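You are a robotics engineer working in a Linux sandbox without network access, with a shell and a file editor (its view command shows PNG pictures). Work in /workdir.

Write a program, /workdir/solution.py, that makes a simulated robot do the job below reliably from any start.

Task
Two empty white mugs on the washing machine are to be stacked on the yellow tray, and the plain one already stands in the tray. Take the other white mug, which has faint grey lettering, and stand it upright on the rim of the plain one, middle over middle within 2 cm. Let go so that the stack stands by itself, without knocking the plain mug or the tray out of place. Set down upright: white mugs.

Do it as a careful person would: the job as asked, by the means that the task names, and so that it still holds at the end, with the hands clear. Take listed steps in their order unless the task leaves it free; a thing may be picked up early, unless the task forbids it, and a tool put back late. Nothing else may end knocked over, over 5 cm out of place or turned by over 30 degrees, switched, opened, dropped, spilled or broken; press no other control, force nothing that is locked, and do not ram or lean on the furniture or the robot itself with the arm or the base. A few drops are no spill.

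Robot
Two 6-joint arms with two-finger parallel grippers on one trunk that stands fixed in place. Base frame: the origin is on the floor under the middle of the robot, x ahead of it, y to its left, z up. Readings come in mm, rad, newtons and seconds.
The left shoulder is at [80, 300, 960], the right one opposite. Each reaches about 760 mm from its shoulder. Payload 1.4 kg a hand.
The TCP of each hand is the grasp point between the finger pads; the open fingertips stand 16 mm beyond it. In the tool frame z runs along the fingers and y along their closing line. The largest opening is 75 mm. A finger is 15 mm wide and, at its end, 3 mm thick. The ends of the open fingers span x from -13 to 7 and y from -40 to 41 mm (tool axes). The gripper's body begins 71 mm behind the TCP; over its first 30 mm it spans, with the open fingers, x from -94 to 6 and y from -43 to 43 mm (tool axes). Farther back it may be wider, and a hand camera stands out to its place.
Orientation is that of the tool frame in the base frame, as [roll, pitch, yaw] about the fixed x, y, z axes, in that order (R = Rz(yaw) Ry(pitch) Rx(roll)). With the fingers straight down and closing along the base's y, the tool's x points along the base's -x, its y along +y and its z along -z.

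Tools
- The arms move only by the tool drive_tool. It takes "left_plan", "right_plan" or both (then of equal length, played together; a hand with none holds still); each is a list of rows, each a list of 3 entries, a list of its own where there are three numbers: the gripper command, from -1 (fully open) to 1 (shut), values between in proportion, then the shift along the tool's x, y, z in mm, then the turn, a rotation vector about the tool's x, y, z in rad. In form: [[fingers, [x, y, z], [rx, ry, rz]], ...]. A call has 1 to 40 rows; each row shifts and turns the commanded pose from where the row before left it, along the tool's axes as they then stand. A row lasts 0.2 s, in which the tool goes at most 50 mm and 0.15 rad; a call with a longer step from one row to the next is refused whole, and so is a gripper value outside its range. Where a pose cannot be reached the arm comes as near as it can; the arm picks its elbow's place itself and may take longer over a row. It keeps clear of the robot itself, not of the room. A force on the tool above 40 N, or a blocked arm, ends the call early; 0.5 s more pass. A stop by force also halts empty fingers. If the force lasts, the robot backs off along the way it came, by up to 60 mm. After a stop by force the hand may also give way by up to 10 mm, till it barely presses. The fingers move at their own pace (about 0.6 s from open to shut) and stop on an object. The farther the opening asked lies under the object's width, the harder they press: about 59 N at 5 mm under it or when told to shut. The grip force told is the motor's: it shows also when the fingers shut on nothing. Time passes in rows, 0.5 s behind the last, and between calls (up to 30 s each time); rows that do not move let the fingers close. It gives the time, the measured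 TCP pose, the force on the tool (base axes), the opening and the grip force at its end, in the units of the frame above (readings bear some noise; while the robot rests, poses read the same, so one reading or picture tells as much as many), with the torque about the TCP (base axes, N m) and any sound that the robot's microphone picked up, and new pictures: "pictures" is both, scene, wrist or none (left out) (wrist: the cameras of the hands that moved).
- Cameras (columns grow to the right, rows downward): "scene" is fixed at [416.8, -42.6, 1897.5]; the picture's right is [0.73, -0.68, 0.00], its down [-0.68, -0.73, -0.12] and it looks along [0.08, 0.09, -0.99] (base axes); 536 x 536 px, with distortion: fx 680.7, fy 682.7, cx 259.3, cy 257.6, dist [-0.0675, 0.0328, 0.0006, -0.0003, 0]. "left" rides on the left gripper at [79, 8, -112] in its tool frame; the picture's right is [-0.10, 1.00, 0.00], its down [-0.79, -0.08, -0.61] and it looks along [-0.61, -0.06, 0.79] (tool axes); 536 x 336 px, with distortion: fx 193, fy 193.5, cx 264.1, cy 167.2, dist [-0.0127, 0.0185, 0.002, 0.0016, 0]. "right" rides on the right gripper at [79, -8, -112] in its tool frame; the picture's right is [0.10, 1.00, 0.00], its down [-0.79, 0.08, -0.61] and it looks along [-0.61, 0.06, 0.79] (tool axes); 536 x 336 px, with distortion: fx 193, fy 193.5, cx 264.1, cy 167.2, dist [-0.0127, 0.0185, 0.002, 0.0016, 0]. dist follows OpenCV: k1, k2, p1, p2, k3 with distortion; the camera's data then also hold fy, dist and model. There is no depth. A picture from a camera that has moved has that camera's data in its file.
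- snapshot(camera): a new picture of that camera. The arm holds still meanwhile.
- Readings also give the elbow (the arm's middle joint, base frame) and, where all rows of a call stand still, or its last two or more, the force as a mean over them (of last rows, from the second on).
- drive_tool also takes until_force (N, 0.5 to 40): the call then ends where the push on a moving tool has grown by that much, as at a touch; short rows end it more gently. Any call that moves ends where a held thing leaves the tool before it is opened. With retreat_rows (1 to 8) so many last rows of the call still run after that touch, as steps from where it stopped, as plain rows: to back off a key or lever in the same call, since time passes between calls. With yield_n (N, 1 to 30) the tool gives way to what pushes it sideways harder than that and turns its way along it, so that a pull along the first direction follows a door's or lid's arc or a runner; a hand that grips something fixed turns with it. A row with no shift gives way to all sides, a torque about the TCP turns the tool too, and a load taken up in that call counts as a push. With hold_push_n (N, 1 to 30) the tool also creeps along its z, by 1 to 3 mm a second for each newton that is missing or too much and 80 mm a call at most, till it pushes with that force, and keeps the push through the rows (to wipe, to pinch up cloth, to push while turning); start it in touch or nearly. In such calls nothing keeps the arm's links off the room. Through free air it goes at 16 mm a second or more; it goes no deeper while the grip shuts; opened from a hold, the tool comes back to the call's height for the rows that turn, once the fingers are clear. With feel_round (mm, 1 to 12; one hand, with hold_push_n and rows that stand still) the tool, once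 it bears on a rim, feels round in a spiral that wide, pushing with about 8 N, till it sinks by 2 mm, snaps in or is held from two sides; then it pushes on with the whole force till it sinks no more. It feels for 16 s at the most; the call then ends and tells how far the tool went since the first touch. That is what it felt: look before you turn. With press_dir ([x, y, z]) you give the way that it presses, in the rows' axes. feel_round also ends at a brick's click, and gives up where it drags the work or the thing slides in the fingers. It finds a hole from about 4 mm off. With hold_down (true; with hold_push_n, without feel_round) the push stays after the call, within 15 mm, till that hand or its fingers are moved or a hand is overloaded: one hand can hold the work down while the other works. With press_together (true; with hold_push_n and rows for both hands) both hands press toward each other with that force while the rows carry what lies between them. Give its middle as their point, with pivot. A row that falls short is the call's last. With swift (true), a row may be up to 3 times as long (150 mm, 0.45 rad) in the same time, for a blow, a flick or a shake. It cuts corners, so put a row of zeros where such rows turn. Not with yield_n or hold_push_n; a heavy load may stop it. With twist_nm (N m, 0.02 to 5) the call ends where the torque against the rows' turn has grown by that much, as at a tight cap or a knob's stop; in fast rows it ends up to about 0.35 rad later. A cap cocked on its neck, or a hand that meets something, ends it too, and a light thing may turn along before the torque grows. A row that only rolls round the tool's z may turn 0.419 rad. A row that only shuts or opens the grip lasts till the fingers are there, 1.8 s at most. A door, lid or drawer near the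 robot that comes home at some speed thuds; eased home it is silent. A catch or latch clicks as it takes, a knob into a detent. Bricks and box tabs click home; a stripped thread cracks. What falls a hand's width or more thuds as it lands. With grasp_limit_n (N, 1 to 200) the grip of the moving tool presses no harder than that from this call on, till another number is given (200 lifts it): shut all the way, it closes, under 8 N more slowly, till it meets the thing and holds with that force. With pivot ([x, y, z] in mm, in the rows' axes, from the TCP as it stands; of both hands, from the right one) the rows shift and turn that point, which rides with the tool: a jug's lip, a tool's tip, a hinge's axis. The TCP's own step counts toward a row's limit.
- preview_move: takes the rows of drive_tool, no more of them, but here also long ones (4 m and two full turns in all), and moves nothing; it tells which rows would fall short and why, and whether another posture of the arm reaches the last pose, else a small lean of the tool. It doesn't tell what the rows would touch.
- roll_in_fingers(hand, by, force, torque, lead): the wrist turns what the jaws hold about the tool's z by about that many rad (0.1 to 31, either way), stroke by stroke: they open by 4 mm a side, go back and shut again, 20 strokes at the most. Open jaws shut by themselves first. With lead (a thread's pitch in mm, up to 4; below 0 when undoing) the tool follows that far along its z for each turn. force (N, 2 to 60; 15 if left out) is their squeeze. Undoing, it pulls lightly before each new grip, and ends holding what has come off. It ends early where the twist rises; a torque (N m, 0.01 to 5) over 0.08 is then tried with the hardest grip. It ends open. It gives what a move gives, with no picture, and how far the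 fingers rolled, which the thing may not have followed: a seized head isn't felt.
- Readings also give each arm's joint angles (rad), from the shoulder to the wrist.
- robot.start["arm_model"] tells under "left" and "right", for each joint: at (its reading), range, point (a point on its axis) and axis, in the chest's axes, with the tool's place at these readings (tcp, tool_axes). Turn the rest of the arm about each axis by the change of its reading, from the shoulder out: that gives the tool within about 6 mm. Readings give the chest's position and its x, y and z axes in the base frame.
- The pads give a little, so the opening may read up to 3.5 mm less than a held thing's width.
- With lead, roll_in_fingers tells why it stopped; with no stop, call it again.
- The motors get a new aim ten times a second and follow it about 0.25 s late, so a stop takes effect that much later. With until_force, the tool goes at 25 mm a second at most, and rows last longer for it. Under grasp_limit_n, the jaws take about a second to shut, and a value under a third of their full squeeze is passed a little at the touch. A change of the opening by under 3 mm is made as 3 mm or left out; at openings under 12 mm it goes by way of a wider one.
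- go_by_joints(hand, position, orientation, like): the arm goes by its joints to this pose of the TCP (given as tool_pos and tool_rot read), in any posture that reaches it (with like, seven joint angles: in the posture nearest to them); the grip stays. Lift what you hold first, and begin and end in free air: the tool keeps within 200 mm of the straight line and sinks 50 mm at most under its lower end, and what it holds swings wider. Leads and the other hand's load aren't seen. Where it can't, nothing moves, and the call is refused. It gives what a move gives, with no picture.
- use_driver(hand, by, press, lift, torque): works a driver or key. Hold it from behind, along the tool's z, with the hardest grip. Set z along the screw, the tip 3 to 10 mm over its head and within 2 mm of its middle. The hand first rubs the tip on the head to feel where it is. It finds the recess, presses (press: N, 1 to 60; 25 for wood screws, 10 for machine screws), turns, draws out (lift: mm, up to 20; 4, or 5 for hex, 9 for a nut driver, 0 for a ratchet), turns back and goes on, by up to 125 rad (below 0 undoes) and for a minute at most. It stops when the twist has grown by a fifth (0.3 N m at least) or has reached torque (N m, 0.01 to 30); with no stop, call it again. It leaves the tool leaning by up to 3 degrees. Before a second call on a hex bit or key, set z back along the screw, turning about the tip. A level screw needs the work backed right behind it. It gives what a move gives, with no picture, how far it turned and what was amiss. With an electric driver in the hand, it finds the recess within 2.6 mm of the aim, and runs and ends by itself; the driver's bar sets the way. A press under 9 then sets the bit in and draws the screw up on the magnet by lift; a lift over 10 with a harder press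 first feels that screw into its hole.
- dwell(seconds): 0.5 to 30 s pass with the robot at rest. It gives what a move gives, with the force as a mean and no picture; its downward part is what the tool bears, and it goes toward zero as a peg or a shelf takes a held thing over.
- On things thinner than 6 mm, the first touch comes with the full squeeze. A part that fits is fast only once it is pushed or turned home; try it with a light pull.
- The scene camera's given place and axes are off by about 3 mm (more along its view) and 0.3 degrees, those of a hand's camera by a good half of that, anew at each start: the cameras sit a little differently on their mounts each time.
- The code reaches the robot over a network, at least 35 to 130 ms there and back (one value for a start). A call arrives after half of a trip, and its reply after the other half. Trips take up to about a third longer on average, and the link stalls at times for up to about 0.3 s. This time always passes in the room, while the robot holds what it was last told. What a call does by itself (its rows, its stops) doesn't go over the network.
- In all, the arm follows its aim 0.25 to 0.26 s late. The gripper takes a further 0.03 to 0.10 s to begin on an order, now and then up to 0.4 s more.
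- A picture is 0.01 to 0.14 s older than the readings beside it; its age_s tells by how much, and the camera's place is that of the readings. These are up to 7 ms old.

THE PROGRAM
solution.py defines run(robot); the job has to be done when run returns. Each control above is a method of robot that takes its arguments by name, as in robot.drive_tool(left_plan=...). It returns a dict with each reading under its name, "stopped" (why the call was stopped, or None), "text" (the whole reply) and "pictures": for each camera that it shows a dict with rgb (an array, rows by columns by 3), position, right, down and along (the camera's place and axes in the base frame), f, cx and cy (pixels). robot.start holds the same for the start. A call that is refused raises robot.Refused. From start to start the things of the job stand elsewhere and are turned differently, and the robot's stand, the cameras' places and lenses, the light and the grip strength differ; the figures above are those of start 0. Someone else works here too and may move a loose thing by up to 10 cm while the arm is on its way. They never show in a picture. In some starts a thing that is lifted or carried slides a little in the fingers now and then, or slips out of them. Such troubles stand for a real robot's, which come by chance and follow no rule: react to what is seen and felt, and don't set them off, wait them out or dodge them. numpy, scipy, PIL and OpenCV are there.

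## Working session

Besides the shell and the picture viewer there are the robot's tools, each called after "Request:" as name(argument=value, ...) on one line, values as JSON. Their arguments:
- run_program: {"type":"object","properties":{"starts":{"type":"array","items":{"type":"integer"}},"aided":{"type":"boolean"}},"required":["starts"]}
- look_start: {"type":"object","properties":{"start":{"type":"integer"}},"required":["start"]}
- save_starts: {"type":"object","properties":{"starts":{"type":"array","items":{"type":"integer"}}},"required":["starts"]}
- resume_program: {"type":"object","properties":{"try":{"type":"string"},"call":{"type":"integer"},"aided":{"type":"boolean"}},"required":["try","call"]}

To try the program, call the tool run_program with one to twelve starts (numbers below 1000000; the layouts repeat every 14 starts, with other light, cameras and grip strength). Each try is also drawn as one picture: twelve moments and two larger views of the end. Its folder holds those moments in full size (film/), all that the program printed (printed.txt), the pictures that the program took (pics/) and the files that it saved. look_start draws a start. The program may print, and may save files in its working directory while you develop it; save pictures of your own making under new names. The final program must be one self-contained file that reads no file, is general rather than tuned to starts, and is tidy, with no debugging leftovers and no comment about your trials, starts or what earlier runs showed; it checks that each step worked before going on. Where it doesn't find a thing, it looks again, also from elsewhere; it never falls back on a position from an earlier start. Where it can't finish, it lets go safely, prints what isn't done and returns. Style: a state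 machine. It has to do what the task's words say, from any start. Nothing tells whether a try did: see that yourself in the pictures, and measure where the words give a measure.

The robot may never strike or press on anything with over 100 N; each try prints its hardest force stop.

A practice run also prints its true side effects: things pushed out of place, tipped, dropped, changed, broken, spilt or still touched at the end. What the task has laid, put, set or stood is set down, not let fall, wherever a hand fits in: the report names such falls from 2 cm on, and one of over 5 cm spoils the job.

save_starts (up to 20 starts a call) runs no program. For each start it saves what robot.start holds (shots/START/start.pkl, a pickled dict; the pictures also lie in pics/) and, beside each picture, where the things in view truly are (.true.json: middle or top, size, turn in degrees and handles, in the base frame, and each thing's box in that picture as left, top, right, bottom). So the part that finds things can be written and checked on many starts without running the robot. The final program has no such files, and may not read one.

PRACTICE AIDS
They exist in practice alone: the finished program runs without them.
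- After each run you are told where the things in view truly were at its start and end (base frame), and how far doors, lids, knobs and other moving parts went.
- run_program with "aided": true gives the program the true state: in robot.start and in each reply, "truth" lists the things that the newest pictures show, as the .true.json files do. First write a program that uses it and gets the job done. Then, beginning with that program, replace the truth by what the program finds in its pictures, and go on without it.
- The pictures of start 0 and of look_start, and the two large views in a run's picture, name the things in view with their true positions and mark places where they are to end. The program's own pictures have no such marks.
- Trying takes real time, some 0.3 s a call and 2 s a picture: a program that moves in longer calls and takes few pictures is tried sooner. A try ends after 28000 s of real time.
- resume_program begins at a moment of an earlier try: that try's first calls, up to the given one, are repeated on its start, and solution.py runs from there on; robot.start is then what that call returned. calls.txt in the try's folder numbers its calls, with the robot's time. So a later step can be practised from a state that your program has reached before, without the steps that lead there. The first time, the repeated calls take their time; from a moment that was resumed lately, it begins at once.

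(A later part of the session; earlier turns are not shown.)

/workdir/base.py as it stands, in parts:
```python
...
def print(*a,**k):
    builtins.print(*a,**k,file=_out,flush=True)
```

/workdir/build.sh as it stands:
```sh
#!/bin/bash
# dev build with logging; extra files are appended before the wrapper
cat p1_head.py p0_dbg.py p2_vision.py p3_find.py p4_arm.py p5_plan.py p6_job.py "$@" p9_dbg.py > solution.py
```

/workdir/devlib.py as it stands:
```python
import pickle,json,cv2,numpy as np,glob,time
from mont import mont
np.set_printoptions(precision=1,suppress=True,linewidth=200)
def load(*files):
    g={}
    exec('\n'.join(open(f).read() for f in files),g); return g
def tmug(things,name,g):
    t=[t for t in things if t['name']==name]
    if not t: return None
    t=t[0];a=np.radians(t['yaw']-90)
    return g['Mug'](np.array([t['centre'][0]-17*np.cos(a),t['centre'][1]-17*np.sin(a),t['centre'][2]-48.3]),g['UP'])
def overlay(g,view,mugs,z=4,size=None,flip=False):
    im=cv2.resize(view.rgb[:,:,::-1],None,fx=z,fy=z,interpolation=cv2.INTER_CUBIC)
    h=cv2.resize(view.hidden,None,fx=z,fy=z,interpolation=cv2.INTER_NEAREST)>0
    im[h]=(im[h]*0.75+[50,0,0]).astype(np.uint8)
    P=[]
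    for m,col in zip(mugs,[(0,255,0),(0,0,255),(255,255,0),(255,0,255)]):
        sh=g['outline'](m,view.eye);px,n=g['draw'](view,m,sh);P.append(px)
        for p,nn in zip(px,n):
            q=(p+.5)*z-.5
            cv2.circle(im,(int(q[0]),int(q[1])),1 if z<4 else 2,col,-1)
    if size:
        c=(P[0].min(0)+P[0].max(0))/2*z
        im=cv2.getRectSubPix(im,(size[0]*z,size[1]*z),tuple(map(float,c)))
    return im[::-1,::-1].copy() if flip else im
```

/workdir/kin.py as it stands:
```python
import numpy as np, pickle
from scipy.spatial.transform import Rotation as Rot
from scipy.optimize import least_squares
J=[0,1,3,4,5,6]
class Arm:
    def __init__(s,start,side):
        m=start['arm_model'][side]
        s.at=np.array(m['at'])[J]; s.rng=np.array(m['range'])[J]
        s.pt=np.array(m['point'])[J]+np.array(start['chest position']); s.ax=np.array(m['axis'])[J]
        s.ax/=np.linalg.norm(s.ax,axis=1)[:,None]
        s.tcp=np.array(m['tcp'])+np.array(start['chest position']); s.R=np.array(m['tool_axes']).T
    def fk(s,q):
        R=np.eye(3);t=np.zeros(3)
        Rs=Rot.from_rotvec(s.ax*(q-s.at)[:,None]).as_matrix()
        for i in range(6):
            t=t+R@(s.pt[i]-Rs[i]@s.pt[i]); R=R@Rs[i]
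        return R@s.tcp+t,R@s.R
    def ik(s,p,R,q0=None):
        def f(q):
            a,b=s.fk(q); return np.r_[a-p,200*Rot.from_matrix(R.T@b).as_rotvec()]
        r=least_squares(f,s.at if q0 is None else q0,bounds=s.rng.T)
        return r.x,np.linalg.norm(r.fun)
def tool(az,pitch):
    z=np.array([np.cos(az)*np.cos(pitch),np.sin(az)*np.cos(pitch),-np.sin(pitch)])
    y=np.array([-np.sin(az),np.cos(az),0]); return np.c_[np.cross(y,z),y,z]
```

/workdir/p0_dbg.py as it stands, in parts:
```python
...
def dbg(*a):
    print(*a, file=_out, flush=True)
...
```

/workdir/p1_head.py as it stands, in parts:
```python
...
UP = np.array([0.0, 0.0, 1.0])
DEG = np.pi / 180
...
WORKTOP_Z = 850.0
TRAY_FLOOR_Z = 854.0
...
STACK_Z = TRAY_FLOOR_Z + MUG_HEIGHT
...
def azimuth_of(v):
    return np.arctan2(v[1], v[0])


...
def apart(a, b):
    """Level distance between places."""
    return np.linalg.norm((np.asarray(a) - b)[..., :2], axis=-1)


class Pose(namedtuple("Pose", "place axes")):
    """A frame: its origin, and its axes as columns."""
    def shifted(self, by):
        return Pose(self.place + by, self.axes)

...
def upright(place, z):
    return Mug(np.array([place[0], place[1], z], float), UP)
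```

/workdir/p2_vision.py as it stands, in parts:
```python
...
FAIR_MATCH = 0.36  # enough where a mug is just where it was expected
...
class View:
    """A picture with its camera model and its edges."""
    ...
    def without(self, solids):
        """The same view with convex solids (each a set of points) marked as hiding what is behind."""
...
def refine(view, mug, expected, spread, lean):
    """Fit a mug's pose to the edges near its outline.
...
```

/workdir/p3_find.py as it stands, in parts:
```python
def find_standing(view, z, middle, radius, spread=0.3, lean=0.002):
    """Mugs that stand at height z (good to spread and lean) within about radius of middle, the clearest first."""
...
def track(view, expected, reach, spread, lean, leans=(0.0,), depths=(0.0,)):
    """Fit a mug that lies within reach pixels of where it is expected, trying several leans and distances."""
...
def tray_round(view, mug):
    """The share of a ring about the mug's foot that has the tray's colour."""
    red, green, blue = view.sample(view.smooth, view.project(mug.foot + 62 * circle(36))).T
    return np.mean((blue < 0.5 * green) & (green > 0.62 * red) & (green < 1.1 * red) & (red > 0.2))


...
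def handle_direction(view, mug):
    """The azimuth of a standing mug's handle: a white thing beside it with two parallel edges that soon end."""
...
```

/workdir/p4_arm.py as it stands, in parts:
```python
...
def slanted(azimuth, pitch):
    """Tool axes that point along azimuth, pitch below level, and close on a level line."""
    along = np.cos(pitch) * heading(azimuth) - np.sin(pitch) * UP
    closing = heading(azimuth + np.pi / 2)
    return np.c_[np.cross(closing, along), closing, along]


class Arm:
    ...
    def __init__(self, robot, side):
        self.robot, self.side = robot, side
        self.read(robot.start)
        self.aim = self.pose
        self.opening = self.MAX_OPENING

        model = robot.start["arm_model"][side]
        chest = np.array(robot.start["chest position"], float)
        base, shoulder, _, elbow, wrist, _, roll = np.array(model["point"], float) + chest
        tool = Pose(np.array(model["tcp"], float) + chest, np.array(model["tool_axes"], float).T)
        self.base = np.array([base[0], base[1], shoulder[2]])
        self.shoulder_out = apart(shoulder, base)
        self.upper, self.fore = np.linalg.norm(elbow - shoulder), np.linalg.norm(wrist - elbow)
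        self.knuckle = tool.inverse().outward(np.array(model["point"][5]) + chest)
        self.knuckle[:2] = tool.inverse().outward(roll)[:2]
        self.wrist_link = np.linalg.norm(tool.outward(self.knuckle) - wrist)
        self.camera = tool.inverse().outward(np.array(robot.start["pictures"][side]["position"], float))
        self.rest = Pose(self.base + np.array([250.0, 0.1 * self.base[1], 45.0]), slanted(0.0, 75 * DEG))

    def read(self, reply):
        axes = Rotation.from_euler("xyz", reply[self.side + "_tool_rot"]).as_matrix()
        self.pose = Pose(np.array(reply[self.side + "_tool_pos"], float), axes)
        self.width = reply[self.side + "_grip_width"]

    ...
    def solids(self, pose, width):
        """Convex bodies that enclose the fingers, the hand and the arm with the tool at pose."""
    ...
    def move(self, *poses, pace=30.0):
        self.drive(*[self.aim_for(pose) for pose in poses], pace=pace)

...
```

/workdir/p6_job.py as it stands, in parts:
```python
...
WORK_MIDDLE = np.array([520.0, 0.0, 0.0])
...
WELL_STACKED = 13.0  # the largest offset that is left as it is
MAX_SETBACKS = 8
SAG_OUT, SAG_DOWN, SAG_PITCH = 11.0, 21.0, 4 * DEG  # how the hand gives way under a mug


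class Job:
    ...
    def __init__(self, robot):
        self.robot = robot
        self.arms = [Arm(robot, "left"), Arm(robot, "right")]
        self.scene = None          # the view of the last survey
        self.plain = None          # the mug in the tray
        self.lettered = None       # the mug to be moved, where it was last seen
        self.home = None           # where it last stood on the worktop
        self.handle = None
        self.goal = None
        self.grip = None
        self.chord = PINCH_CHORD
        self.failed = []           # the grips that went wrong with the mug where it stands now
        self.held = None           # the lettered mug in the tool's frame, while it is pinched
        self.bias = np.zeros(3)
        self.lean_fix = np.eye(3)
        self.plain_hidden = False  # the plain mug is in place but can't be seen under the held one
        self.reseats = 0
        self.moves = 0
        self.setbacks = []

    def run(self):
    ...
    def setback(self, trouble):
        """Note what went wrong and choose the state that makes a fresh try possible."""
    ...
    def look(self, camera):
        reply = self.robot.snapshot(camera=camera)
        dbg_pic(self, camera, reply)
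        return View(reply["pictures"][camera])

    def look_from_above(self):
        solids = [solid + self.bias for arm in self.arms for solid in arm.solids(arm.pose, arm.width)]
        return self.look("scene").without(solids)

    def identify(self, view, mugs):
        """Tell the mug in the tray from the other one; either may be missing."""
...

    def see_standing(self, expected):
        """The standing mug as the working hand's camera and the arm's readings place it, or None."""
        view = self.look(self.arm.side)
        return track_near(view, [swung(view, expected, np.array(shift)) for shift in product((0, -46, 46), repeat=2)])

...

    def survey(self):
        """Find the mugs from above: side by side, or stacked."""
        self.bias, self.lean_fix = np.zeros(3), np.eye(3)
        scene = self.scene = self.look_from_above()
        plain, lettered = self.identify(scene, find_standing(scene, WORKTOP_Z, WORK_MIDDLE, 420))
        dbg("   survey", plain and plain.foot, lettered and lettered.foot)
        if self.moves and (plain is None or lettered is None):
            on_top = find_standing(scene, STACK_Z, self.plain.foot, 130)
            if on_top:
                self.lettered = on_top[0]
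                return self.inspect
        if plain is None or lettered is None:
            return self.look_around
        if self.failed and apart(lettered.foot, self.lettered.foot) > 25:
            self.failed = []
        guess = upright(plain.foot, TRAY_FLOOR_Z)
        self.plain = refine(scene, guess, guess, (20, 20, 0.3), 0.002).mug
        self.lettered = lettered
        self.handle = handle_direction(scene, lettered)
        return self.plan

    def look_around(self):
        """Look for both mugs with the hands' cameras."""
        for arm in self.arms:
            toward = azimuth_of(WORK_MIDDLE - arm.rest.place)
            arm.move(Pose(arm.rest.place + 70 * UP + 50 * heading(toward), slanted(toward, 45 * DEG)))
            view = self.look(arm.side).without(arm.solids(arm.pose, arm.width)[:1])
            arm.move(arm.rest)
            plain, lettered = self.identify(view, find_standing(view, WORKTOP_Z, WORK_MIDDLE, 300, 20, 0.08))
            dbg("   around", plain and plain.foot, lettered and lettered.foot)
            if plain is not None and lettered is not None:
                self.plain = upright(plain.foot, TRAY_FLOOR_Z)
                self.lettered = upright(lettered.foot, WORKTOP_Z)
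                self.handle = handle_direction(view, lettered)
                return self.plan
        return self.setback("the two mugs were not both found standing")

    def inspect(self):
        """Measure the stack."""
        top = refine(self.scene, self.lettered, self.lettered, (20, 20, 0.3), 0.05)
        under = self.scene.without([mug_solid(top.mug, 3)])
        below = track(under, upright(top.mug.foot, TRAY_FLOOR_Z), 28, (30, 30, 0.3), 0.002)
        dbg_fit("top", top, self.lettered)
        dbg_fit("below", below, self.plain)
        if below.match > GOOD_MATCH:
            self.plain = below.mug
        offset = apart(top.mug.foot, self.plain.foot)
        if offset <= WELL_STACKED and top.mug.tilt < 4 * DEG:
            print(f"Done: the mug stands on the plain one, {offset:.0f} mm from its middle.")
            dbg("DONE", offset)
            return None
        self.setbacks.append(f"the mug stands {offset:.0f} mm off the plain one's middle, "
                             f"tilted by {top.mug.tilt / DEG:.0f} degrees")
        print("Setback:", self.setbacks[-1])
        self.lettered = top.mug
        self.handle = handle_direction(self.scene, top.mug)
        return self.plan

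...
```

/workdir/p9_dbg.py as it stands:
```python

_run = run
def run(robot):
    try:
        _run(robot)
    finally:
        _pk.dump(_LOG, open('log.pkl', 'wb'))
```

View /workdir/m1.png

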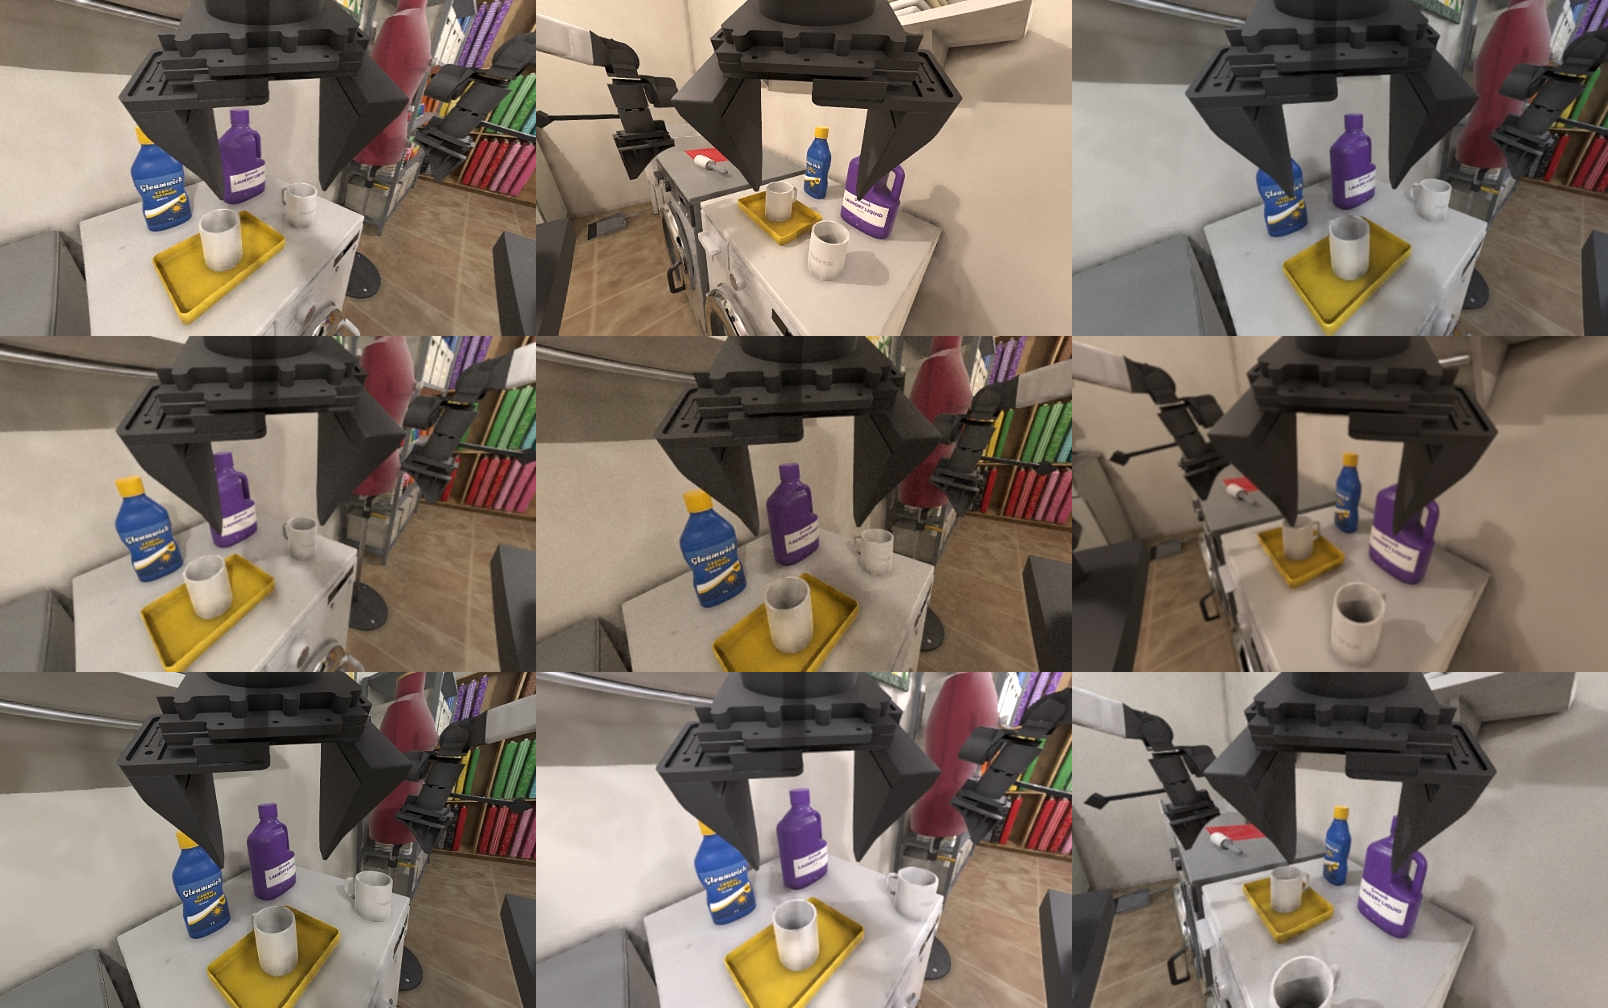

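```bash
cd /workdir && cat > t14.py <<'EOF'
from devlib import *
import kin
from multiprocessing import Pool
cv2.setNumThreads(1)
g=load('p1_head.py','p2_vision.py','p3_find.py');g['dbg_fit']=lambda *a:None;globals().update(g)
st=pickle.load(open('shots/0/start.pkl','rb'));A=kin.Arm(st,'left')
for p,pi in (((370,200,1155),60),((330,230,1100),55),((330,220,1120),55),((330,220,1130),50),((310,220,1100),60)):
    p=np.array(p,float);q,e=A.ik(p,slanted(azimuth_of(np.array([580,0,0])-p),pi*DEG));print(p,pi,np.round(q,2).tolist(),round(e,1))
S=[]
for d in sorted(glob.glob('runs/021*')):
    L=pickle.load(open(d+'/log.pkl','rb'))
    for c in('left','right'):
        h=[e for e in L if e['cam']==c]
        if h: S.append((d,h[0],L[0]['truth']))
def one(k):
    d,e,tr=S[k];v=View(e['pic']);out=[];t=time.process_time()
    T=[tmug(tr,n,g) for n in('wrapped mug blank','plain mug')]
    for dz in(-45,-15,15,45):
        for m in find_standing(v,WORKTOP_Z+dz,np.array([520.,0,0]),300,20,0.08):
            f=refine(v,m,m,(20,20,20),.08)
            k=np.argmin([apart(m.foot,x.foot) for x in T])
            out.append('   dz %d %s match %.2f seen %.2f tilt %.0f nearest %d d %s tray %.2f'%(dz,m.foot,f.match,f.seen,m.tilt/DEG,k,m.foot-T[k].foot,tray_round(v,m)))
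    return '%s %s %.1fs\n'%(d,e['cam'],time.process_time()-t)+'\n'.join(out)
with Pool(2) as p: print('\n'.join(p.map(one,range(len(S)))))
EOF
python3 t14.py | awk '{print substr($0,1,130)}' | head -120
```

```text
Traceback (most recent call last):
  File "/workdir/t14.py", line 8, in <module>
    p=np.array(p,float);q,e=A.ik(p,slanted(azimuth_of(np.array([580,0,0])-p),pi*DEG));print(p,pi,np.round(q,2).tolist(),round(e,1))
                                   ^^^^^^^
NameError: name 'slanted' is not defined
```

```bash
cd /workdir && sed -i "s/'p3_find.py');g\['dbg_fit'\]/'p3_find.py','p4_arm.py');g['dbg_fit']/" t14.py && python3 t14.py | awk '{print substr($0,1,130)}' | head -120
```

```text
[ 370.  200. 1155.] 60 [0.24, 0.13, 0.99, 1.54, 1.32, -0.45] 4.9
[ 330.  230. 1100.] 55 [0.13, -0.22, 1.59, 1.25, 1.23, -0.52] 0.0
[ 330.  220. 1120.] 55 [0.18, -0.18, 1.47, 1.31, 1.27, -0.46] 0.0
[ 330.  220. 1130.] 50 [0.15, -0.24, 1.51, 1.26, 1.21, -0.46] 0.0
[ 310.  220. 1100.] 60 [0.23, -0.22, 1.56, 1.32, 1.35, -0.4] 0.0
runs/021_start0 left 2.0s
   dz -15 [625.5 110.7 893.1] match 0.71 seen 1.00 tilt 7 nearest 1 d [ 25.5 -19.3  39.4] tray 0.72
   dz -15 [ 589.  -121.6  875.4] match 0.44 seen 1.00 tilt 5 nearest 0 d [ 24.  -24.6  25.7] tray 0.00
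   dz 15 [625.2 110.9 893.4] match 0.71 seen 1.00 tilt 7 nearest 1 d [ 25.2 -19.1  39.7] tray 0.72
   dz 15 [ 587.4 -119.7  876.6] match 0.44 seen 1.00 tilt 5 nearest 0 d [ 22.4 -22.7  26.9] tray 0.00
   dz 45 [625.3 110.9 893.2] match 0.71 seen 1.00 tilt 7 nearest 1 d [ 25.3 -19.1  39.5] tray 0.72
   dz 45 [ 585.2 -117.6  877.8] match 0.44 seen 1.00 tilt 5 nearest 0 d [ 20.2 -20.6  28.1] tray 0.00
runs/021_start0 right 2.1s
   dz -45 [582.6 130.4 837.9] match 0.59 seen 1.00 tilt 2 nearest 1 d [-17.4   0.4 -15.8] tray 0.75
   dz -45 [564.8 -80.5 820.9] match 0.57 seen 1.00 tilt 4 nearest 0 d [ -0.2  16.5 -28.8] tray 0.00
   dz -45 [632.1 187.1 793.9] match 0.46 seen 1.00 tilt 3 nearest 1 d [ 32.1  57.1 -59.8] tray 0.69
   dz -15 [547.8 -97.  833.7] match 0.65 seen 1.00 tilt 3 nearest 0 d [-17.2  -0.  -16. ] tray 0.00
   dz -15 [590.9 142.1 824.2] match 0.59 seen 1.00 tilt 5 nearest 1 d [ -9.1  12.1 -29.5] tray 0.72
   dz 15 [547.  -97.8 834.3] match 0.65 seen 1.00 tilt 4 nearest 0 d [-18.   -0.8 -15.4] tray 0.00
   dz 15 [583.3 131.  836.5] match 0.59 seen 1.00 tilt 3 nearest 1 d [-16.7   1.  -17.2] tray 0.72
   dz 45 [580.6 127.3 839.8] match 0.58 seen 1.00 tilt 2 nearest 1 d [-19.4  -2.7 -13.9] tray 0.75
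runs/021_start1 left 2.4s
   dz -45 [ 459.9 -298.5  811. ] match 0.56 seen 1.00 tilt 4 nearest 0 d [ -7.1 -73.5 -38.7] tray 0.00
   dz -45 [511.7  57.5 834.8] match 0.69 seen 1.00 tilt 1 nearest 1 d [ 11.7 -22.5 -18.9] tray 0.69
   dz -15 [499.6  76.1 855.8] match 0.68 seen 1.00 tilt 2 nearest 1 d [-0.4 -3.9  2.1] tray 0.72
   dz -15 [ 441.3 -219.1  847.8] match 0.57 seen 1.00 tilt 1 nearest 0 d [-25.7   5.9  -1.9] tray 0.00
   dz -15 [ 458.  -290.6  814.3] match 0.56 seen 1.00 tilt 3 nearest 0 d [ -9.  -65.6 -35.4] tray 0.00
   dz 15 [499.2  76.4 856.3] match 0.68 seen 1.00 tilt 2 nearest 1 d [-0.8 -3.6  2.6] tray 0.72
   dz 15 [ 441.9 -220.3  846.7] match 0.57 seen 1.00 tilt 1 nearest 0 d [-25.1   4.7  -3. ] tray 0.00
   dz 45 [497.9  77.7 859. ] match 0.68 seen 1.00 tilt 2 nearest 1 d [-2.1 -2.3  5.3] tray 0.72
   dz 45 [ 440.5 -216.6  848.7] match 0.57 seen 1.00 tilt 1 nearest 0 d [-26.5   8.4  -1. ] tray 0.00
runs/021_start11 left 2.5s
   dz -45 [ 598.6 -163.6  810.9] match 0.51 seen 1.00 tilt 2 nearest 0 d [ 43.6 -76.6 -38.8] tray 0.00
   dz -45 [631.4 162.4 832.3] match 0.50 seen 1.00 tilt 4 nearest 1 d [ 31.4 -17.6 -21.4] tray 0.69
   dz -15 [596.4 169.4 854.6] match 0.72 seen 1.00 tilt 2 nearest 1 d [ -3.6 -10.6   0.9] tray 0.75
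   dz -15 [ 600.3 -166.7  808.7] match 0.51 seen 1.00 tilt 2 nearest 0 d [ 45.3 -79.7 -41. ] tray 0.00
   dz -15 [ 560.7 -103.4  846.1] match 0.48 seen 1.00 tilt 2 nearest 0 d [  5.7 -16.4  -3.6] tray 0.00
   dz 15 [596.  169.5 854.9] match 0.72 seen 1.00 tilt 2 nearest 1 d [ -4.  -10.5   1.2] tray 0.75
   dz 15 [ 560.3 -101.6  846.9] match 0.49 seen 1.00 tilt 2 nearest 0 d [  5.3 -14.6  -2.8] tray 0.00
   dz 45 [595.  169.9 856.2] match 0.72 seen 1.00 tilt 2 nearest 1 d [ -5.  -10.1   2.5] tray 0.75
   dz 45 [555.2 -93.2 851.7] match 0.49 seen 1.00 tilt 3 nearest 0 d [ 0.2 -6.2  2. ] tray 0.00
runs/021_start19 left 2.5s
   dz -45 [490.2 136.3 844.1] match 0.69 seen 1.00 tilt 2 nearest 1 d [-9.8  6.3 -9.6] tray 0.72
   dz -45 [ 450.2 -141.2  837.8] match 0.49 seen 1.00 tilt 3 nearest 0 d [-12.8  10.8 -11.9] tray 0.00
   dz -45 [ 471.5 -211.8  798.3] match 0.44 seen 1.00 tilt 4 nearest 0 d [  8.5 -59.8 -51.4] tray 0.00
   dz -15 [490.2 136.2 844. ] match 0.69 seen 1.00 tilt 2 nearest 1 d [-9.8  6.2 -9.7] tray 0.72
   dz -15 [ 450.8 -142.4  836.7] match 0.49 seen 1.00 tilt 3 nearest 0 d [-12.2   9.6 -13. ] tray 0.00
   dz 15 [489.8 136.6 844.9] match 0.69 seen 1.00 tilt 2 nearest 1 d [-10.2   6.6  -8.8] tray 0.72
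   dz 15 [ 448.5 -138.4  839.3] match 0.49 seen 1.00 tilt 3 nearest 0 d [-14.5  13.6 -10.4] tray 0.00
runs/021_start19 right 2.2s
   dz -45 [ 484.5 -130.6  837.3] match 0.51 seen 1.00 tilt 3 nearest 0 d [ 21.5  21.4 -12.4] tray 0.00
   dz -45 [529.1 142.6 865.7] match 0.51 seen 1.00 tilt 1 nearest 1 d [29.1 12.6 12. ] tray 0.72
   dz -15 [524.3 132.6 873. ] match 0.51 seen 1.00 tilt 1 nearest 1 d [24.3  2.6 19.3] tray 0.72
   dz -15 [ 475.4 -139.8  846. ] match 0.60 seen 0.95 tilt 1 nearest 0 d [12.4 12.2 -3.7] tray 0.00
   dz 15 [ 465.9 -150.9  862.2] match 0.61 seen 0.95 tilt 1 nearest 0 d [ 2.9  1.1 12.5] tray 0.00
   dz 15 [526.3 136.2 868.9] match 0.51 seen 1.00 tilt 1 nearest 1 d [26.3  6.2 15.2] tray 0.72
   dz 45 [ 465.5 -151.4  863. ] match 0.61 seen 0.95 tilt 1 nearest 0 d [ 2.5  0.6 13.3] tray 0.00
   dz 45 [525.3 134.8 869.6] match 0.51 seen 1.00 tilt 1 nearest 1 d [25.3  4.8 15.9] tray 0.72
runs/021_start27 left 2.4s
   dz -45 [ 374.  -158.9  831. ] match 0.65 seen 1.00 tilt 6 nearest 0 d [-28.   19.1 -18.7] tray 0.00
   dz -45 [471.5  94.9 833.7] match 0.76 seen 1.00 tilt 3 nearest 1 d [-28.5  14.9 -20. ] tray 0.72
   dz -15 [471.3  94.7 829.8] match 0.76 seen 1.00 tilt 5 nearest 1 d [-28.7  14.7 -23.9] tray 0.72
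   dz -15 [ 373.8 -158.1  831.5] match 0.65 seen 1.00 tilt 6 nearest 0 d [-28.2  19.9 -18.2] tray 0.00
   dz 15 [471.2  94.8 830.1] match 0.76 seen 1.00 tilt 5 nearest 1 d [-28.8  14.8 -23.6] tray 0.72
   dz 15 [ 373.6 -157.5  831.8] match 0.65 seen 1.00 tilt 6 nearest 0 d [-28.4  20.5 -17.9] tray 0.00
   dz 45 [ 865.4 -286.5  925.1] match 0.43 seen 1.00 tilt 2 nearest 0 d [ 463.4 -108.5   75.4] tray 0.00
runs/021_start4 left 2.4s
   dz -45 [519.2 108.3 827.3] match 0.56 seen 1.00 tilt 3 nearest 1 d [ 19.2 -21.7 -26.4] tray 0.67
   dz -45 [ 365.9 -195.8  822.9] match 0.49 seen 1.00 tilt 6 nearest 0 d [-16.1 -54.8 -26.8] tray 0.00
   dz -15 [491.5 122.3 852.7] match 0.75 seen 1.00 tilt 1 nearest 1 d [-8.5 -7.7 -1. ] tray 0.72
   dz -15 [ 362.9 -140.9  851.6] match 0.55 seen 1.00 tilt 2 nearest 0 d [-19.1   0.1   1.9] tray 0.00
   dz 15 [491.3 122.4 853. ] match 0.75 seen 1.00 tilt 1 nearest 1 d [-8.7 -7.6 -0.7] tray 0.72
   dz 15 [ 361.6 -137.2  854. ] match 0.55 seen 1.00 tilt 2 nearest 0 d [-20.4   3.8   4.3] tray 0.00
   dz 45 [491.1 122.6 853.3] match 0.75 seen 1.00 tilt 1 nearest 1 d [-8.9 -7.4 -0.4] tray 0.72
   dz 45 [ 361.1 -136.5  854.4] match 0.55 seen 1.00 tilt 2 nearest 0 d [-20.9   4.5   4.7] tray 0.00
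runs/021_start4 right 2.1s
   dz -45 [478.1 119.7 827.8] match 0.62 seen 1.00 tilt 5 nearest 1 d [-21.9 -10.3 -25.9] tray 0.69
   dz -45 [ 372.9 -121.2  801.9] match 0.44 seen 0.68 tilt 4 nearest 0 d [ -9.1  19.8 -47.8] tray 0.00
   dz -15 [477.4 118.2 828.9] match 0.62 seen 1.00 tilt 5 nearest 1 d [-22.6 -11.8 -24.8] tray 0.69
   dz -15 [ 368.2 -139.3  819.6] match 0.53 seen 0.63 tilt 3 nearest 0 d [-13.8   1.7 -30.1] tray 0.00
   dz 15 [476.7 115.9 830.9] match 0.62 seen 1.00 tilt 5 nearest 1 d [-23.3 -14.1 -22.8] tray 0.69
runs/021_start8 left 2.1s
   dz -15 [574.9  54.1 899.4] match 0.71 seen 1.00 tilt 8 nearest 1 d [ 24.9 -25.9  45.7] tray 0.69
   dz 15 [575.2  53.9 898.9] match 0.71 seen 1.00 tilt 8 nearest 1 d [ 25.2 -26.1  45.2] tray 0.69
   dz 45 [574.3  54.6 900. ] match 0.71 seen 1.00 tilt 8 nearest 1 d [ 24.3 -25.4  46.3] tray 0.69
runs/021_start8 right 2.4s
   dz -45 [552.2  89.4 846.1] match 0.56 seen 1.00 tilt 2 nearest 1 d [ 2.2  9.4 -7.6] tray 0.72
   dz -45 [ 535.6 -122.3  839.4] match 0.53 seen 1.00 tilt 4 nearest 0 d [  6.6  14.7 -10.3] tray 0.00
   dz -45 [592.3 158.6 804.6] match 0.53 seen 1.00 tilt 4 nearest 1 d [ 42.3  78.6 -49.1] tray 0.39
   dz -15 [ 522.8 -134.4  848.6] match 0.58 seen 1.00 tilt 1 nearest 0 d [-6.2  2.6 -1.1] tray 0.00
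   dz -15 [551.3  88.2 847.1] match 0.56 seen 1.00 tilt 2 nearest 1 d [ 1.3  8.2 -6.6] tray 0.72
   dz -15 [589.8 155.5 806.6] match 0.53 seen 1.00 tilt 1 nearest 1 d [ 39.8  75.5 -47.1] tray 0.42
   dz 15 [ 522.4 -134.6  849. ] match 0.58 seen 1.00 tilt 1 nearest 0 d [-6.6  2.4 -0.7] tray 0.00
   dz 15 [549.5  85.7 848.8] match 0.56 seen 1.00 tilt 2 nearest 1 d [-0.5  5.7 -4.9] tray 0.72
   dz 45 [548.   83.8 850.1] match 0.56 seen 1.00 tilt 3 nearest 1 d [-2.   3.8 -3.6] tray 0.72
   dz 45 [ 516.1 -137.9  850.1] match 0.56 seen 1.00 tilt 4 nearest 0 d [-12.9  -0.9   0.4] tray 0.00
```

```bash
cd /workdir && cp p6_job.py bak/p6_v3.py && python3 - <<'EOF'
s=open('p6_job.py').read()
a=s.index('    def survey(self):');b=s.index('    def inspect(self):')
new='''    def survey(self):
        """Find the mugs from above: side by side, or stacked."""
        self.bias, self.lean_fix = np.zeros(3), np.eye(3)
        scene = self.scene = self.look_from_above()
        plain, lettered = self.sighted = self.identify(scene, find_standing(scene, WORKTOP_Z, WORK_MIDDLE, 420))
        dbg("   survey", plain and plain.foot, lettered and lettered.foot)
        if plain and lettered:
            self.note_mugs(scene, plain, lettered)
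            return self.plan
        on_top = find_standing(scene, STACK_Z, self.plain.foot, 130) if self.moves else []
        if on_top:
            self.lettered = on_top[0]
            return self.inspect
        return self.look_around

    def look_around(self):
        """Look for both mugs with the hands' cameras; one that was sighted from above shows how far these are off."""
        for arm in self.arms[::-1] if self.searches % 2 else self.arms:
            arm.move(arm.lookout.shifted(-25 * self.searches * UP), pace=40)
            view = self.look(arm.side).without(arm.solids(arm.pose, arm.width)[:1])
            arm.move(arm.rest, pace=40)
            mugs = find_standing(view, WORKTOP_Z + 10, WORK_MIDDLE, 300, 20, 0.08)
            pair = self.identify(view, [mug for mug in mugs if abs(mug.foot[2] - WORKTOP_Z) < 55])
            dbg("   around", [mug and mug.foot for mug in pair])
            errors = [mug.foot - above.foot for mug, above in zip(pair, self.sighted) if mug and above] or [0.0]
            if all(pair) and np.linalg.norm(errors[0]) < 70:
                self.note_mugs(self.scene, *[upright(mug.foot - errors[0], WORKTOP_Z) for mug in pair])
                self.handle = handle_direction(view, pair[1])
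                return self.plan
        self.searches += 1
        following = self.setback("the two mugs were not both found standing upright")
        return following if self.searches < MAX_SEARCHES else self.give_up

    def note_mugs(self, scene, plain, lettered):
        if self.failed and apart(lettered.foot, self.lettered.foot) > 25:
            self.failed = []
        guess = upright(plain.foot, TRAY_FLOOR_Z)
        fit = track(scene, guess, 6, (20, 20, 0.3), 0.002)
        self.plain = fit.mug if fit.match > FAIR_MATCH else guess
        self.lettered = lettered
        self.handle = handle_direction(scene, lettered)

'''
s=s[:a]+new+s[b:]
s=s.replace("MAX_SETBACKS = 8\n","MAX_SETBACKS = 8\nMAX_SEARCHES = 3\n")
s=s.replace("        self.plain = None          # the mug in the tray\n","        self.sighted = None        # the plain and the lettered mug, as far as that view shows them\n        self.plain = None          # the mug in the tray\n")
s=s.replace("        self.moves = 0\n","        self.moves = 0\n        self.searches = 0\n")
open('p6_job.py','w').write(s)
s=open('p4_arm.py').read()
s=s.replace("slanted(0.0, 75 * DEG))\n","slanted(0.0, 75 * DEG))\n        self.lookout = Pose(self.base + np.array([250.0, -0.25 * self.base[1], 115.0]),\n                            slanted(-np.sign(self.base[1]) * 40 * DEG, 57 * DEG))\n")
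open('p4_arm.py','w').write(s)
EOF
grep -n "lookout" -A1 p4_arm.py; python3 - <<'EOF'
from devlib import *
g=load('p1_head.py','p2_vision.py','p3_find.py','p4_arm.py');globals().update(g)
class R: start=pickle.load(open('shots/0/start.pkl','rb'))
a=Arm(R,'left');print(a.base,a.rest.place,a.lookout.place)
import kin
q,e=kin.Arm(R.start,'left').ik(*a.lookout);print(np.round(q,2).tolist(),e)
EOF
cat > x4.py <<'EOF'

_Job = Job
class Job(_Job):
    blind = True
    def survey(self):
        nxt = super().survey()
        if self.blind:
            self.blind = False
            self.truly = (self.plain, self.lettered, self.handle)
            self.sighted = (self.sighted[0], None)
            self.plain = self.lettered = None
            return self.look_around
        return nxt
    def plan(self):
        dbg('   PLAN with', self.plain.foot - self.truly[0].foot, self.lettered.foot - self.truly[1].foot, np.degrees(self.handle))
        return super().plan()
EOF
./build.sh x4.py
```

```text
39:        self.lookout = Pose(self.base + np.array([250.0, -0.25 * self.base[1], 115.0]),
40-                            slanted(-np.sign(self.base[1]) * 40 * DEG, 57 * DEG))
[ 60.1 299.8 960.1] [ 310.1  329.8 1005.1] [ 310.1  224.9 1075.1]
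[0.19, -0.3, 1.75, 1.18, 1.3, -0.44] 3.1923468690768145e-13
```

```bash
cd /workdir && python3 - <<'EOF'
s=open('p6_job.py').read()
s=s.replace("""            self.note_mugs(scene, plain, lettered)
            return self.plan
""","""            self.note_mugs(plain, lettered, handle_direction(scene, lettered))
            return self.plan
""")
s=s.replace("""                self.note_mugs(self.scene, *[upright(mug.foot - errors[0], WORKTOP_Z) for mug in pair])
                self.handle = handle_direction(view, pair[1])
""","""                plain, lettered = (upright(mug.foot - errors[0], WORKTOP_Z) for mug in pair)
                self.note_mugs(plain, lettered, handle_direction(view, pair[1]))
""")
s=s.replace("def note_mugs(self, scene, plain, lettered):","def note_mugs(self, plain, lettered, handle):")
s=s.replace("""        fit = track(scene, guess, 6, (20, 20, 0.3), 0.002)
        self.plain = fit.mug if fit.match > FAIR_MATCH else guess
        self.lettered = lettered
        self.handle = handle_direction(scene, lettered)
""","""        fit = track(self.scene, guess, 6, (20, 20, 0.3), 0.002)
        self.plain = fit.mug if fit.match > FAIR_MATCH else guess
        self.lettered, self.handle = lettered, handle
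""")
# the helper belongs with the other seeing helpers
a=s.index("    def note_mugs(");b=s.index("    def inspect(self):")
h=s[a:b];s=s[:a]+s[b:]
s=s.replace("    def see_standing(self, expected):",h+"    def see_standing(self, expected):")
open('p6_job.py','w').write(s)
s=open('p4_arm.py').read()
s=s.replace("[250.0, -0.25 * self.base[1], 115.0]","[260.0, -0.25 * self.base[1], 160.0]").replace("40 * DEG, 57 * DEG","40 * DEG, 55 * DEG")
open('p4_arm.py','w').write(s)
EOF
./build.sh x4.py
```

```text
(no output)
```

Request:
run_program(starts=[8,4,15], aided=true)

```text
start 8: the program ran to its end; ended at 158 s after 116 calls; force stops 0; side effects: none; picture: runs/022_start8/film.png
truly, at the start (base frame, mm): wrapped mug blank middle [546.0, -137.0, 898.0], turned 90.0 degrees; plain mug middle [567.0, 80.0, 902.0], turned 90.0 degrees; washing machine start button middle [384.0, -255.0, 760.0], slid to -0.0 (shut 0.0, open 2.0); tumble dryer start button middle [364.0, 385.0, 760.0], slid to -0.0 (shut 0.0, open 2.0); washing machine soap drawer middle [467.0, 186.0, 770.0], slid to 0.0 (shut 0.0, open 200.0); washing machine power button middle [384.0, -150.0, 760.0], slid to -0.0 (shut 0.0, open 2.0); tumble dryer power button middle [364.0, 490.0, 760.0], slid to -0.0 (shut 0.0, open 2.0); finished work tray middle [550.0, 80.0, 865.0], turned -180.0 degrees; lint roller middle [520.0, 550.0, 876.0], turned 100.0 degrees; washing machine program dial middle [376.0, 5.0, 776.0], turned to -0.0 degrees (shut 0.0, open 315.0); laundry detergent middle [740.0, -120.0, 991.0], turned -90.0 degrees; fabric softener middle [760.0, 120.0, 981.0], turned -100.0 degrees
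truly, at the end (base frame, mm): wrapped mug blank middle [564.0, 84.0, 999.0], turned 106.0 degrees; plain mug middle [567.0, 80.0, 902.0], turned 90.0 degrees; washing machine start button middle [384.0, -255.0, 760.0], slid to -0.0 (shut 0.0, open 2.0); washing machine soap drawer middle [467.0, 186.0, 770.0], slid to 0.0 (shut 0.0, open 200.0); washing machine power button middle [384.0, -150.0, 760.0], slid to -0.0 (shut 0.0, open 2.0); lint roller middle [520.0, 550.0, 876.0], turned 100.0 degrees; finished work tray middle [550.0, 80.0, 865.0], turned 180.0 degrees; washing machine program dial middle [376.0, 5.0, 776.0], turned to -0.0 degrees (shut 0.0, open 315.0)
truly, parts that move: washing machine start button slides from 0 (shut) to 2 (open) mm: -0 at the start, -0 to -0 on the way, -0 at the end; tumble dryer start button slides from 0 (shut) to 2 (open) mm: -0 at the start, -0 to -0 on the way, -0 at the end; washing machine soap drawer slides from 0 (shut) to 200 (open) mm: 0 at the start, 0 to 0 on the way, 0 at the end; washing machine power button slides from 0 (shut) to 2 (open) mm: -0 at the start, -0 to -0 on the way, -0 at the end; tumble dryer power button slides from 0 (shut) to 2 (open) mm: -0 at the start, -0 to -0 on the way, -0 at the end; washing machine program dial turns from 0 (shut) to 315 (open) degrees: -0 at the start, -0 to -0 on the way, -0 at the end; tumble dryer program dial turns from 0 (shut) to 315 (open) degrees: -0 at the start, -0 to -0 on the way, -0 at the end
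Setback: the two mugs were not both found standing upright
Setback: the hand's camera did not find the mug where it had been seen
Setback: the arm halted (stopped in row 5 (left hand): the held thing left the tool; the commanded pose is now the measured one)
Setback: the arm halted (stopped in row 3 (left hand): the held thing left the tool; the commanded pose is now the measured one)
Done: the mug stands on the plain one, 2 mm from its middle.

start 4: the program ran to its end; ended at 57 s after 46 calls; force stops 0; side effects: none; picture: runs/022_start4/film.png
truly, at the start (base frame, mm): wrapped mug blank middle [399.0, -141.0, 898.0], turned 90.0 degrees; plain mug middle [517.0, 130.0, 902.0], turned 90.0 degrees; washing machine soap drawer middle [417.0, 236.0, 770.0], slid to 0.0 (shut 0.0, open 200.0); washing machine start button middle [334.0, -205.0, 760.0], slid to -0.0 (shut 0.0, open 2.0); finished work tray middle [500.0, 130.0, 865.0], turned -180.0 degrees; tumble dryer start button middle [314.0, 435.0, 760.0], slid to -0.0 (shut 0.0, open 2.0); washing machine power button middle [334.0, -100.0, 760.0], slid to -0.0 (shut 0.0, open 2.0); washing machine program dial middle [326.0, 55.0, 776.0], turned to -0.0 degrees (shut 0.0, open 315.0); lint roller middle [470.0, 600.0, 876.0], turned 100.0 degrees; fabric softener middle [710.0, 170.0, 981.0], turned -100.0 degrees; laundry detergent middle [690.0, -70.0, 991.0], turned -90.0 degrees; lid middle [710.0, 170.0, 1098.0], turned -100.0 degrees; lid middle [690.0, -70.0, 1116.0], turned -90.0 degrees
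truly, at the end (base frame, mm): wrapped mug blank middle [511.0, 143.0, 999.0], turned 139.0 degrees; plain mug middle [517.0, 130.0, 902.0], turned 90.0 degrees; washing machine start button middle [334.0, -205.0, 760.0], slid to -0.0 (shut 0.0, open 2.0); washing machine soap drawer middle [417.0, 236.0, 770.0], slid to 0.0 (shut 0.0, open 200.0); finished work tray middle [500.0, 130.0, 865.0], turned -180.0 degrees; washing machine power button middle [334.0, -100.0, 760.0], slid to -0.0 (shut 0.0, open 2.0); washing machine program dial middle [326.0, 55.0, 776.0], turned to -0.0 degrees (shut 0.0, open 315.0); lint roller middle [470.0, 600.0, 876.0], turned 100.0 degrees; fabric softener middle [710.0, 170.0, 981.0], turned -100.0 degrees; lid middle [710.0, 170.0, 1098.0], turned -100.0 degrees
truly, parts that move: washing machine soap drawer slides from 0 (shut) to 200 (open) mm: 0 at the start, 0 to 0 on the way, 0 at the end; washing machine start button slides from 0 (shut) to 2 (open) mm: -0 at the start, -0 to -0 on the way, -0 at the end; tumble dryer start button slides from 0 (shut) to 2 (open) mm: -0 at the start, -0 to -0 on the way, -0 at the end; washing machine power button slides from 0 (shut) to 2 (open) mm: -0 at the start, -0 to -0 on the way, -0 at the end; washing machine program dial turns from 0 (shut) to 315 (open) degrees: -0 at the start, -0 to -0 on the way, -0 at the end; tumble dryer power button slides from 0 (shut) to 2 (open) mm: -0 at the start, -0 to -0 on the way, -0 at the end
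Done: the mug stands on the plain one, 0 mm from its middle.

start 15: the program ran to its end; ended at 96 s after 75 calls; force stops 0; side effects: none; picture: runs/022_start15/film.png
truly, at the start (base frame, mm): wrapped mug blank middle [484.0, -225.0, 898.0], turned 90.0 degrees; plain mug middle [517.0, 80.0, 902.0], turned 90.0 degrees; washing machine start button middle [334.0, -255.0, 760.0], slid to -0.0 (shut 0.0, open 2.0); washing machine soap drawer middle [417.0, 186.0, 770.0], slid to 0.0 (shut 0.0, open 200.0); tumble dryer start button middle [314.0, 385.0, 760.0], slid to -0.0 (shut 0.0, open 2.0); washing machine power button middle [334.0, -150.0, 760.0], slid to -0.0 (shut 0.0, open 2.0); tumble dryer power button middle [314.0, 490.0, 760.0], slid to -0.0 (shut 0.0, open 2.0); finished work tray middle [500.0, 80.0, 865.0], turned -180.0 degrees; lint roller middle [470.0, 550.0, 876.0], turned 100.0 degrees; washing machine program dial middle [326.0, 5.0, 776.0], turned to -0.0 degrees (shut 0.0, open 315.0); fabric softener middle [710.0, 120.0, 981.0], turned -100.0 degrees; lid middle [710.0, 120.0, 1098.0], turned -100.0 degrees; laundry detergent middle [690.0, -120.0, 991.0], turned -90.0 degrees
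truly, at the end (base frame, mm): wrapped mug blank middle [518.0, 86.0, 999.0], turned 107.0 degrees; plain mug middle [517.0, 80.0, 902.0], turned 90.0 degrees; washing machine start button middle [334.0, -255.0, 760.0], slid to -0.0 (shut 0.0, open 2.0); washing machine soap drawer middle [417.0, 186.0, 770.0], slid to 0.0 (shut 0.0, open 200.0); washing machine power button middle [334.0, -150.0, 760.0], slid to -0.0 (shut 0.0, open 2.0); lint roller middle [470.0, 550.0, 876.0], turned 100.0 degrees; finished work tray middle [500.0, 80.0, 865.0], turned -180.0 degrees; washing machine program dial middle [326.0, 5.0, 776.0], turned to -0.0 degrees (shut 0.0, open 315.0); laundry detergent middle [690.0, -120.0, 991.0], turned -90.0 degrees; fabric softener middle [710.0, 120.0, 981.0], turned -100.0 degrees
truly, parts that move: washing machine start button slides from 0 (shut) to 2 (open) mm: -0 at the start, -0 to -0 on the way, -0 at the end; washing machine soap drawer slides from 0 (shut) to 200 (open) mm: 0 at the start, 0 to 0 on the way, 0 at the end; tumble dryer start button slides from 0 (shut) to 2 (open) mm: -0 at the start, -0 to -0 on the way, -0 at the end; washing machine power button slides from 0 (shut) to 2 (open) mm: -0 at the start, -0 to -0 on the way, -0 at the end; tumble dryer power button slides from 0 (shut) to 2 (open) mm: -0 at the start, -0 to -0 on the way, -0 at the end; washing machine program dial turns from 0 (shut) to 315 (open) degrees: -0 at the start, -0 to -0 on the way, -0 at the end
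Setback: the arm halted (stopped in row 9 (left hand): the held thing left the tool; the commanded pose is now the measured one)
Done: the mug stands on the plain one, 2 mm from its middle.
```

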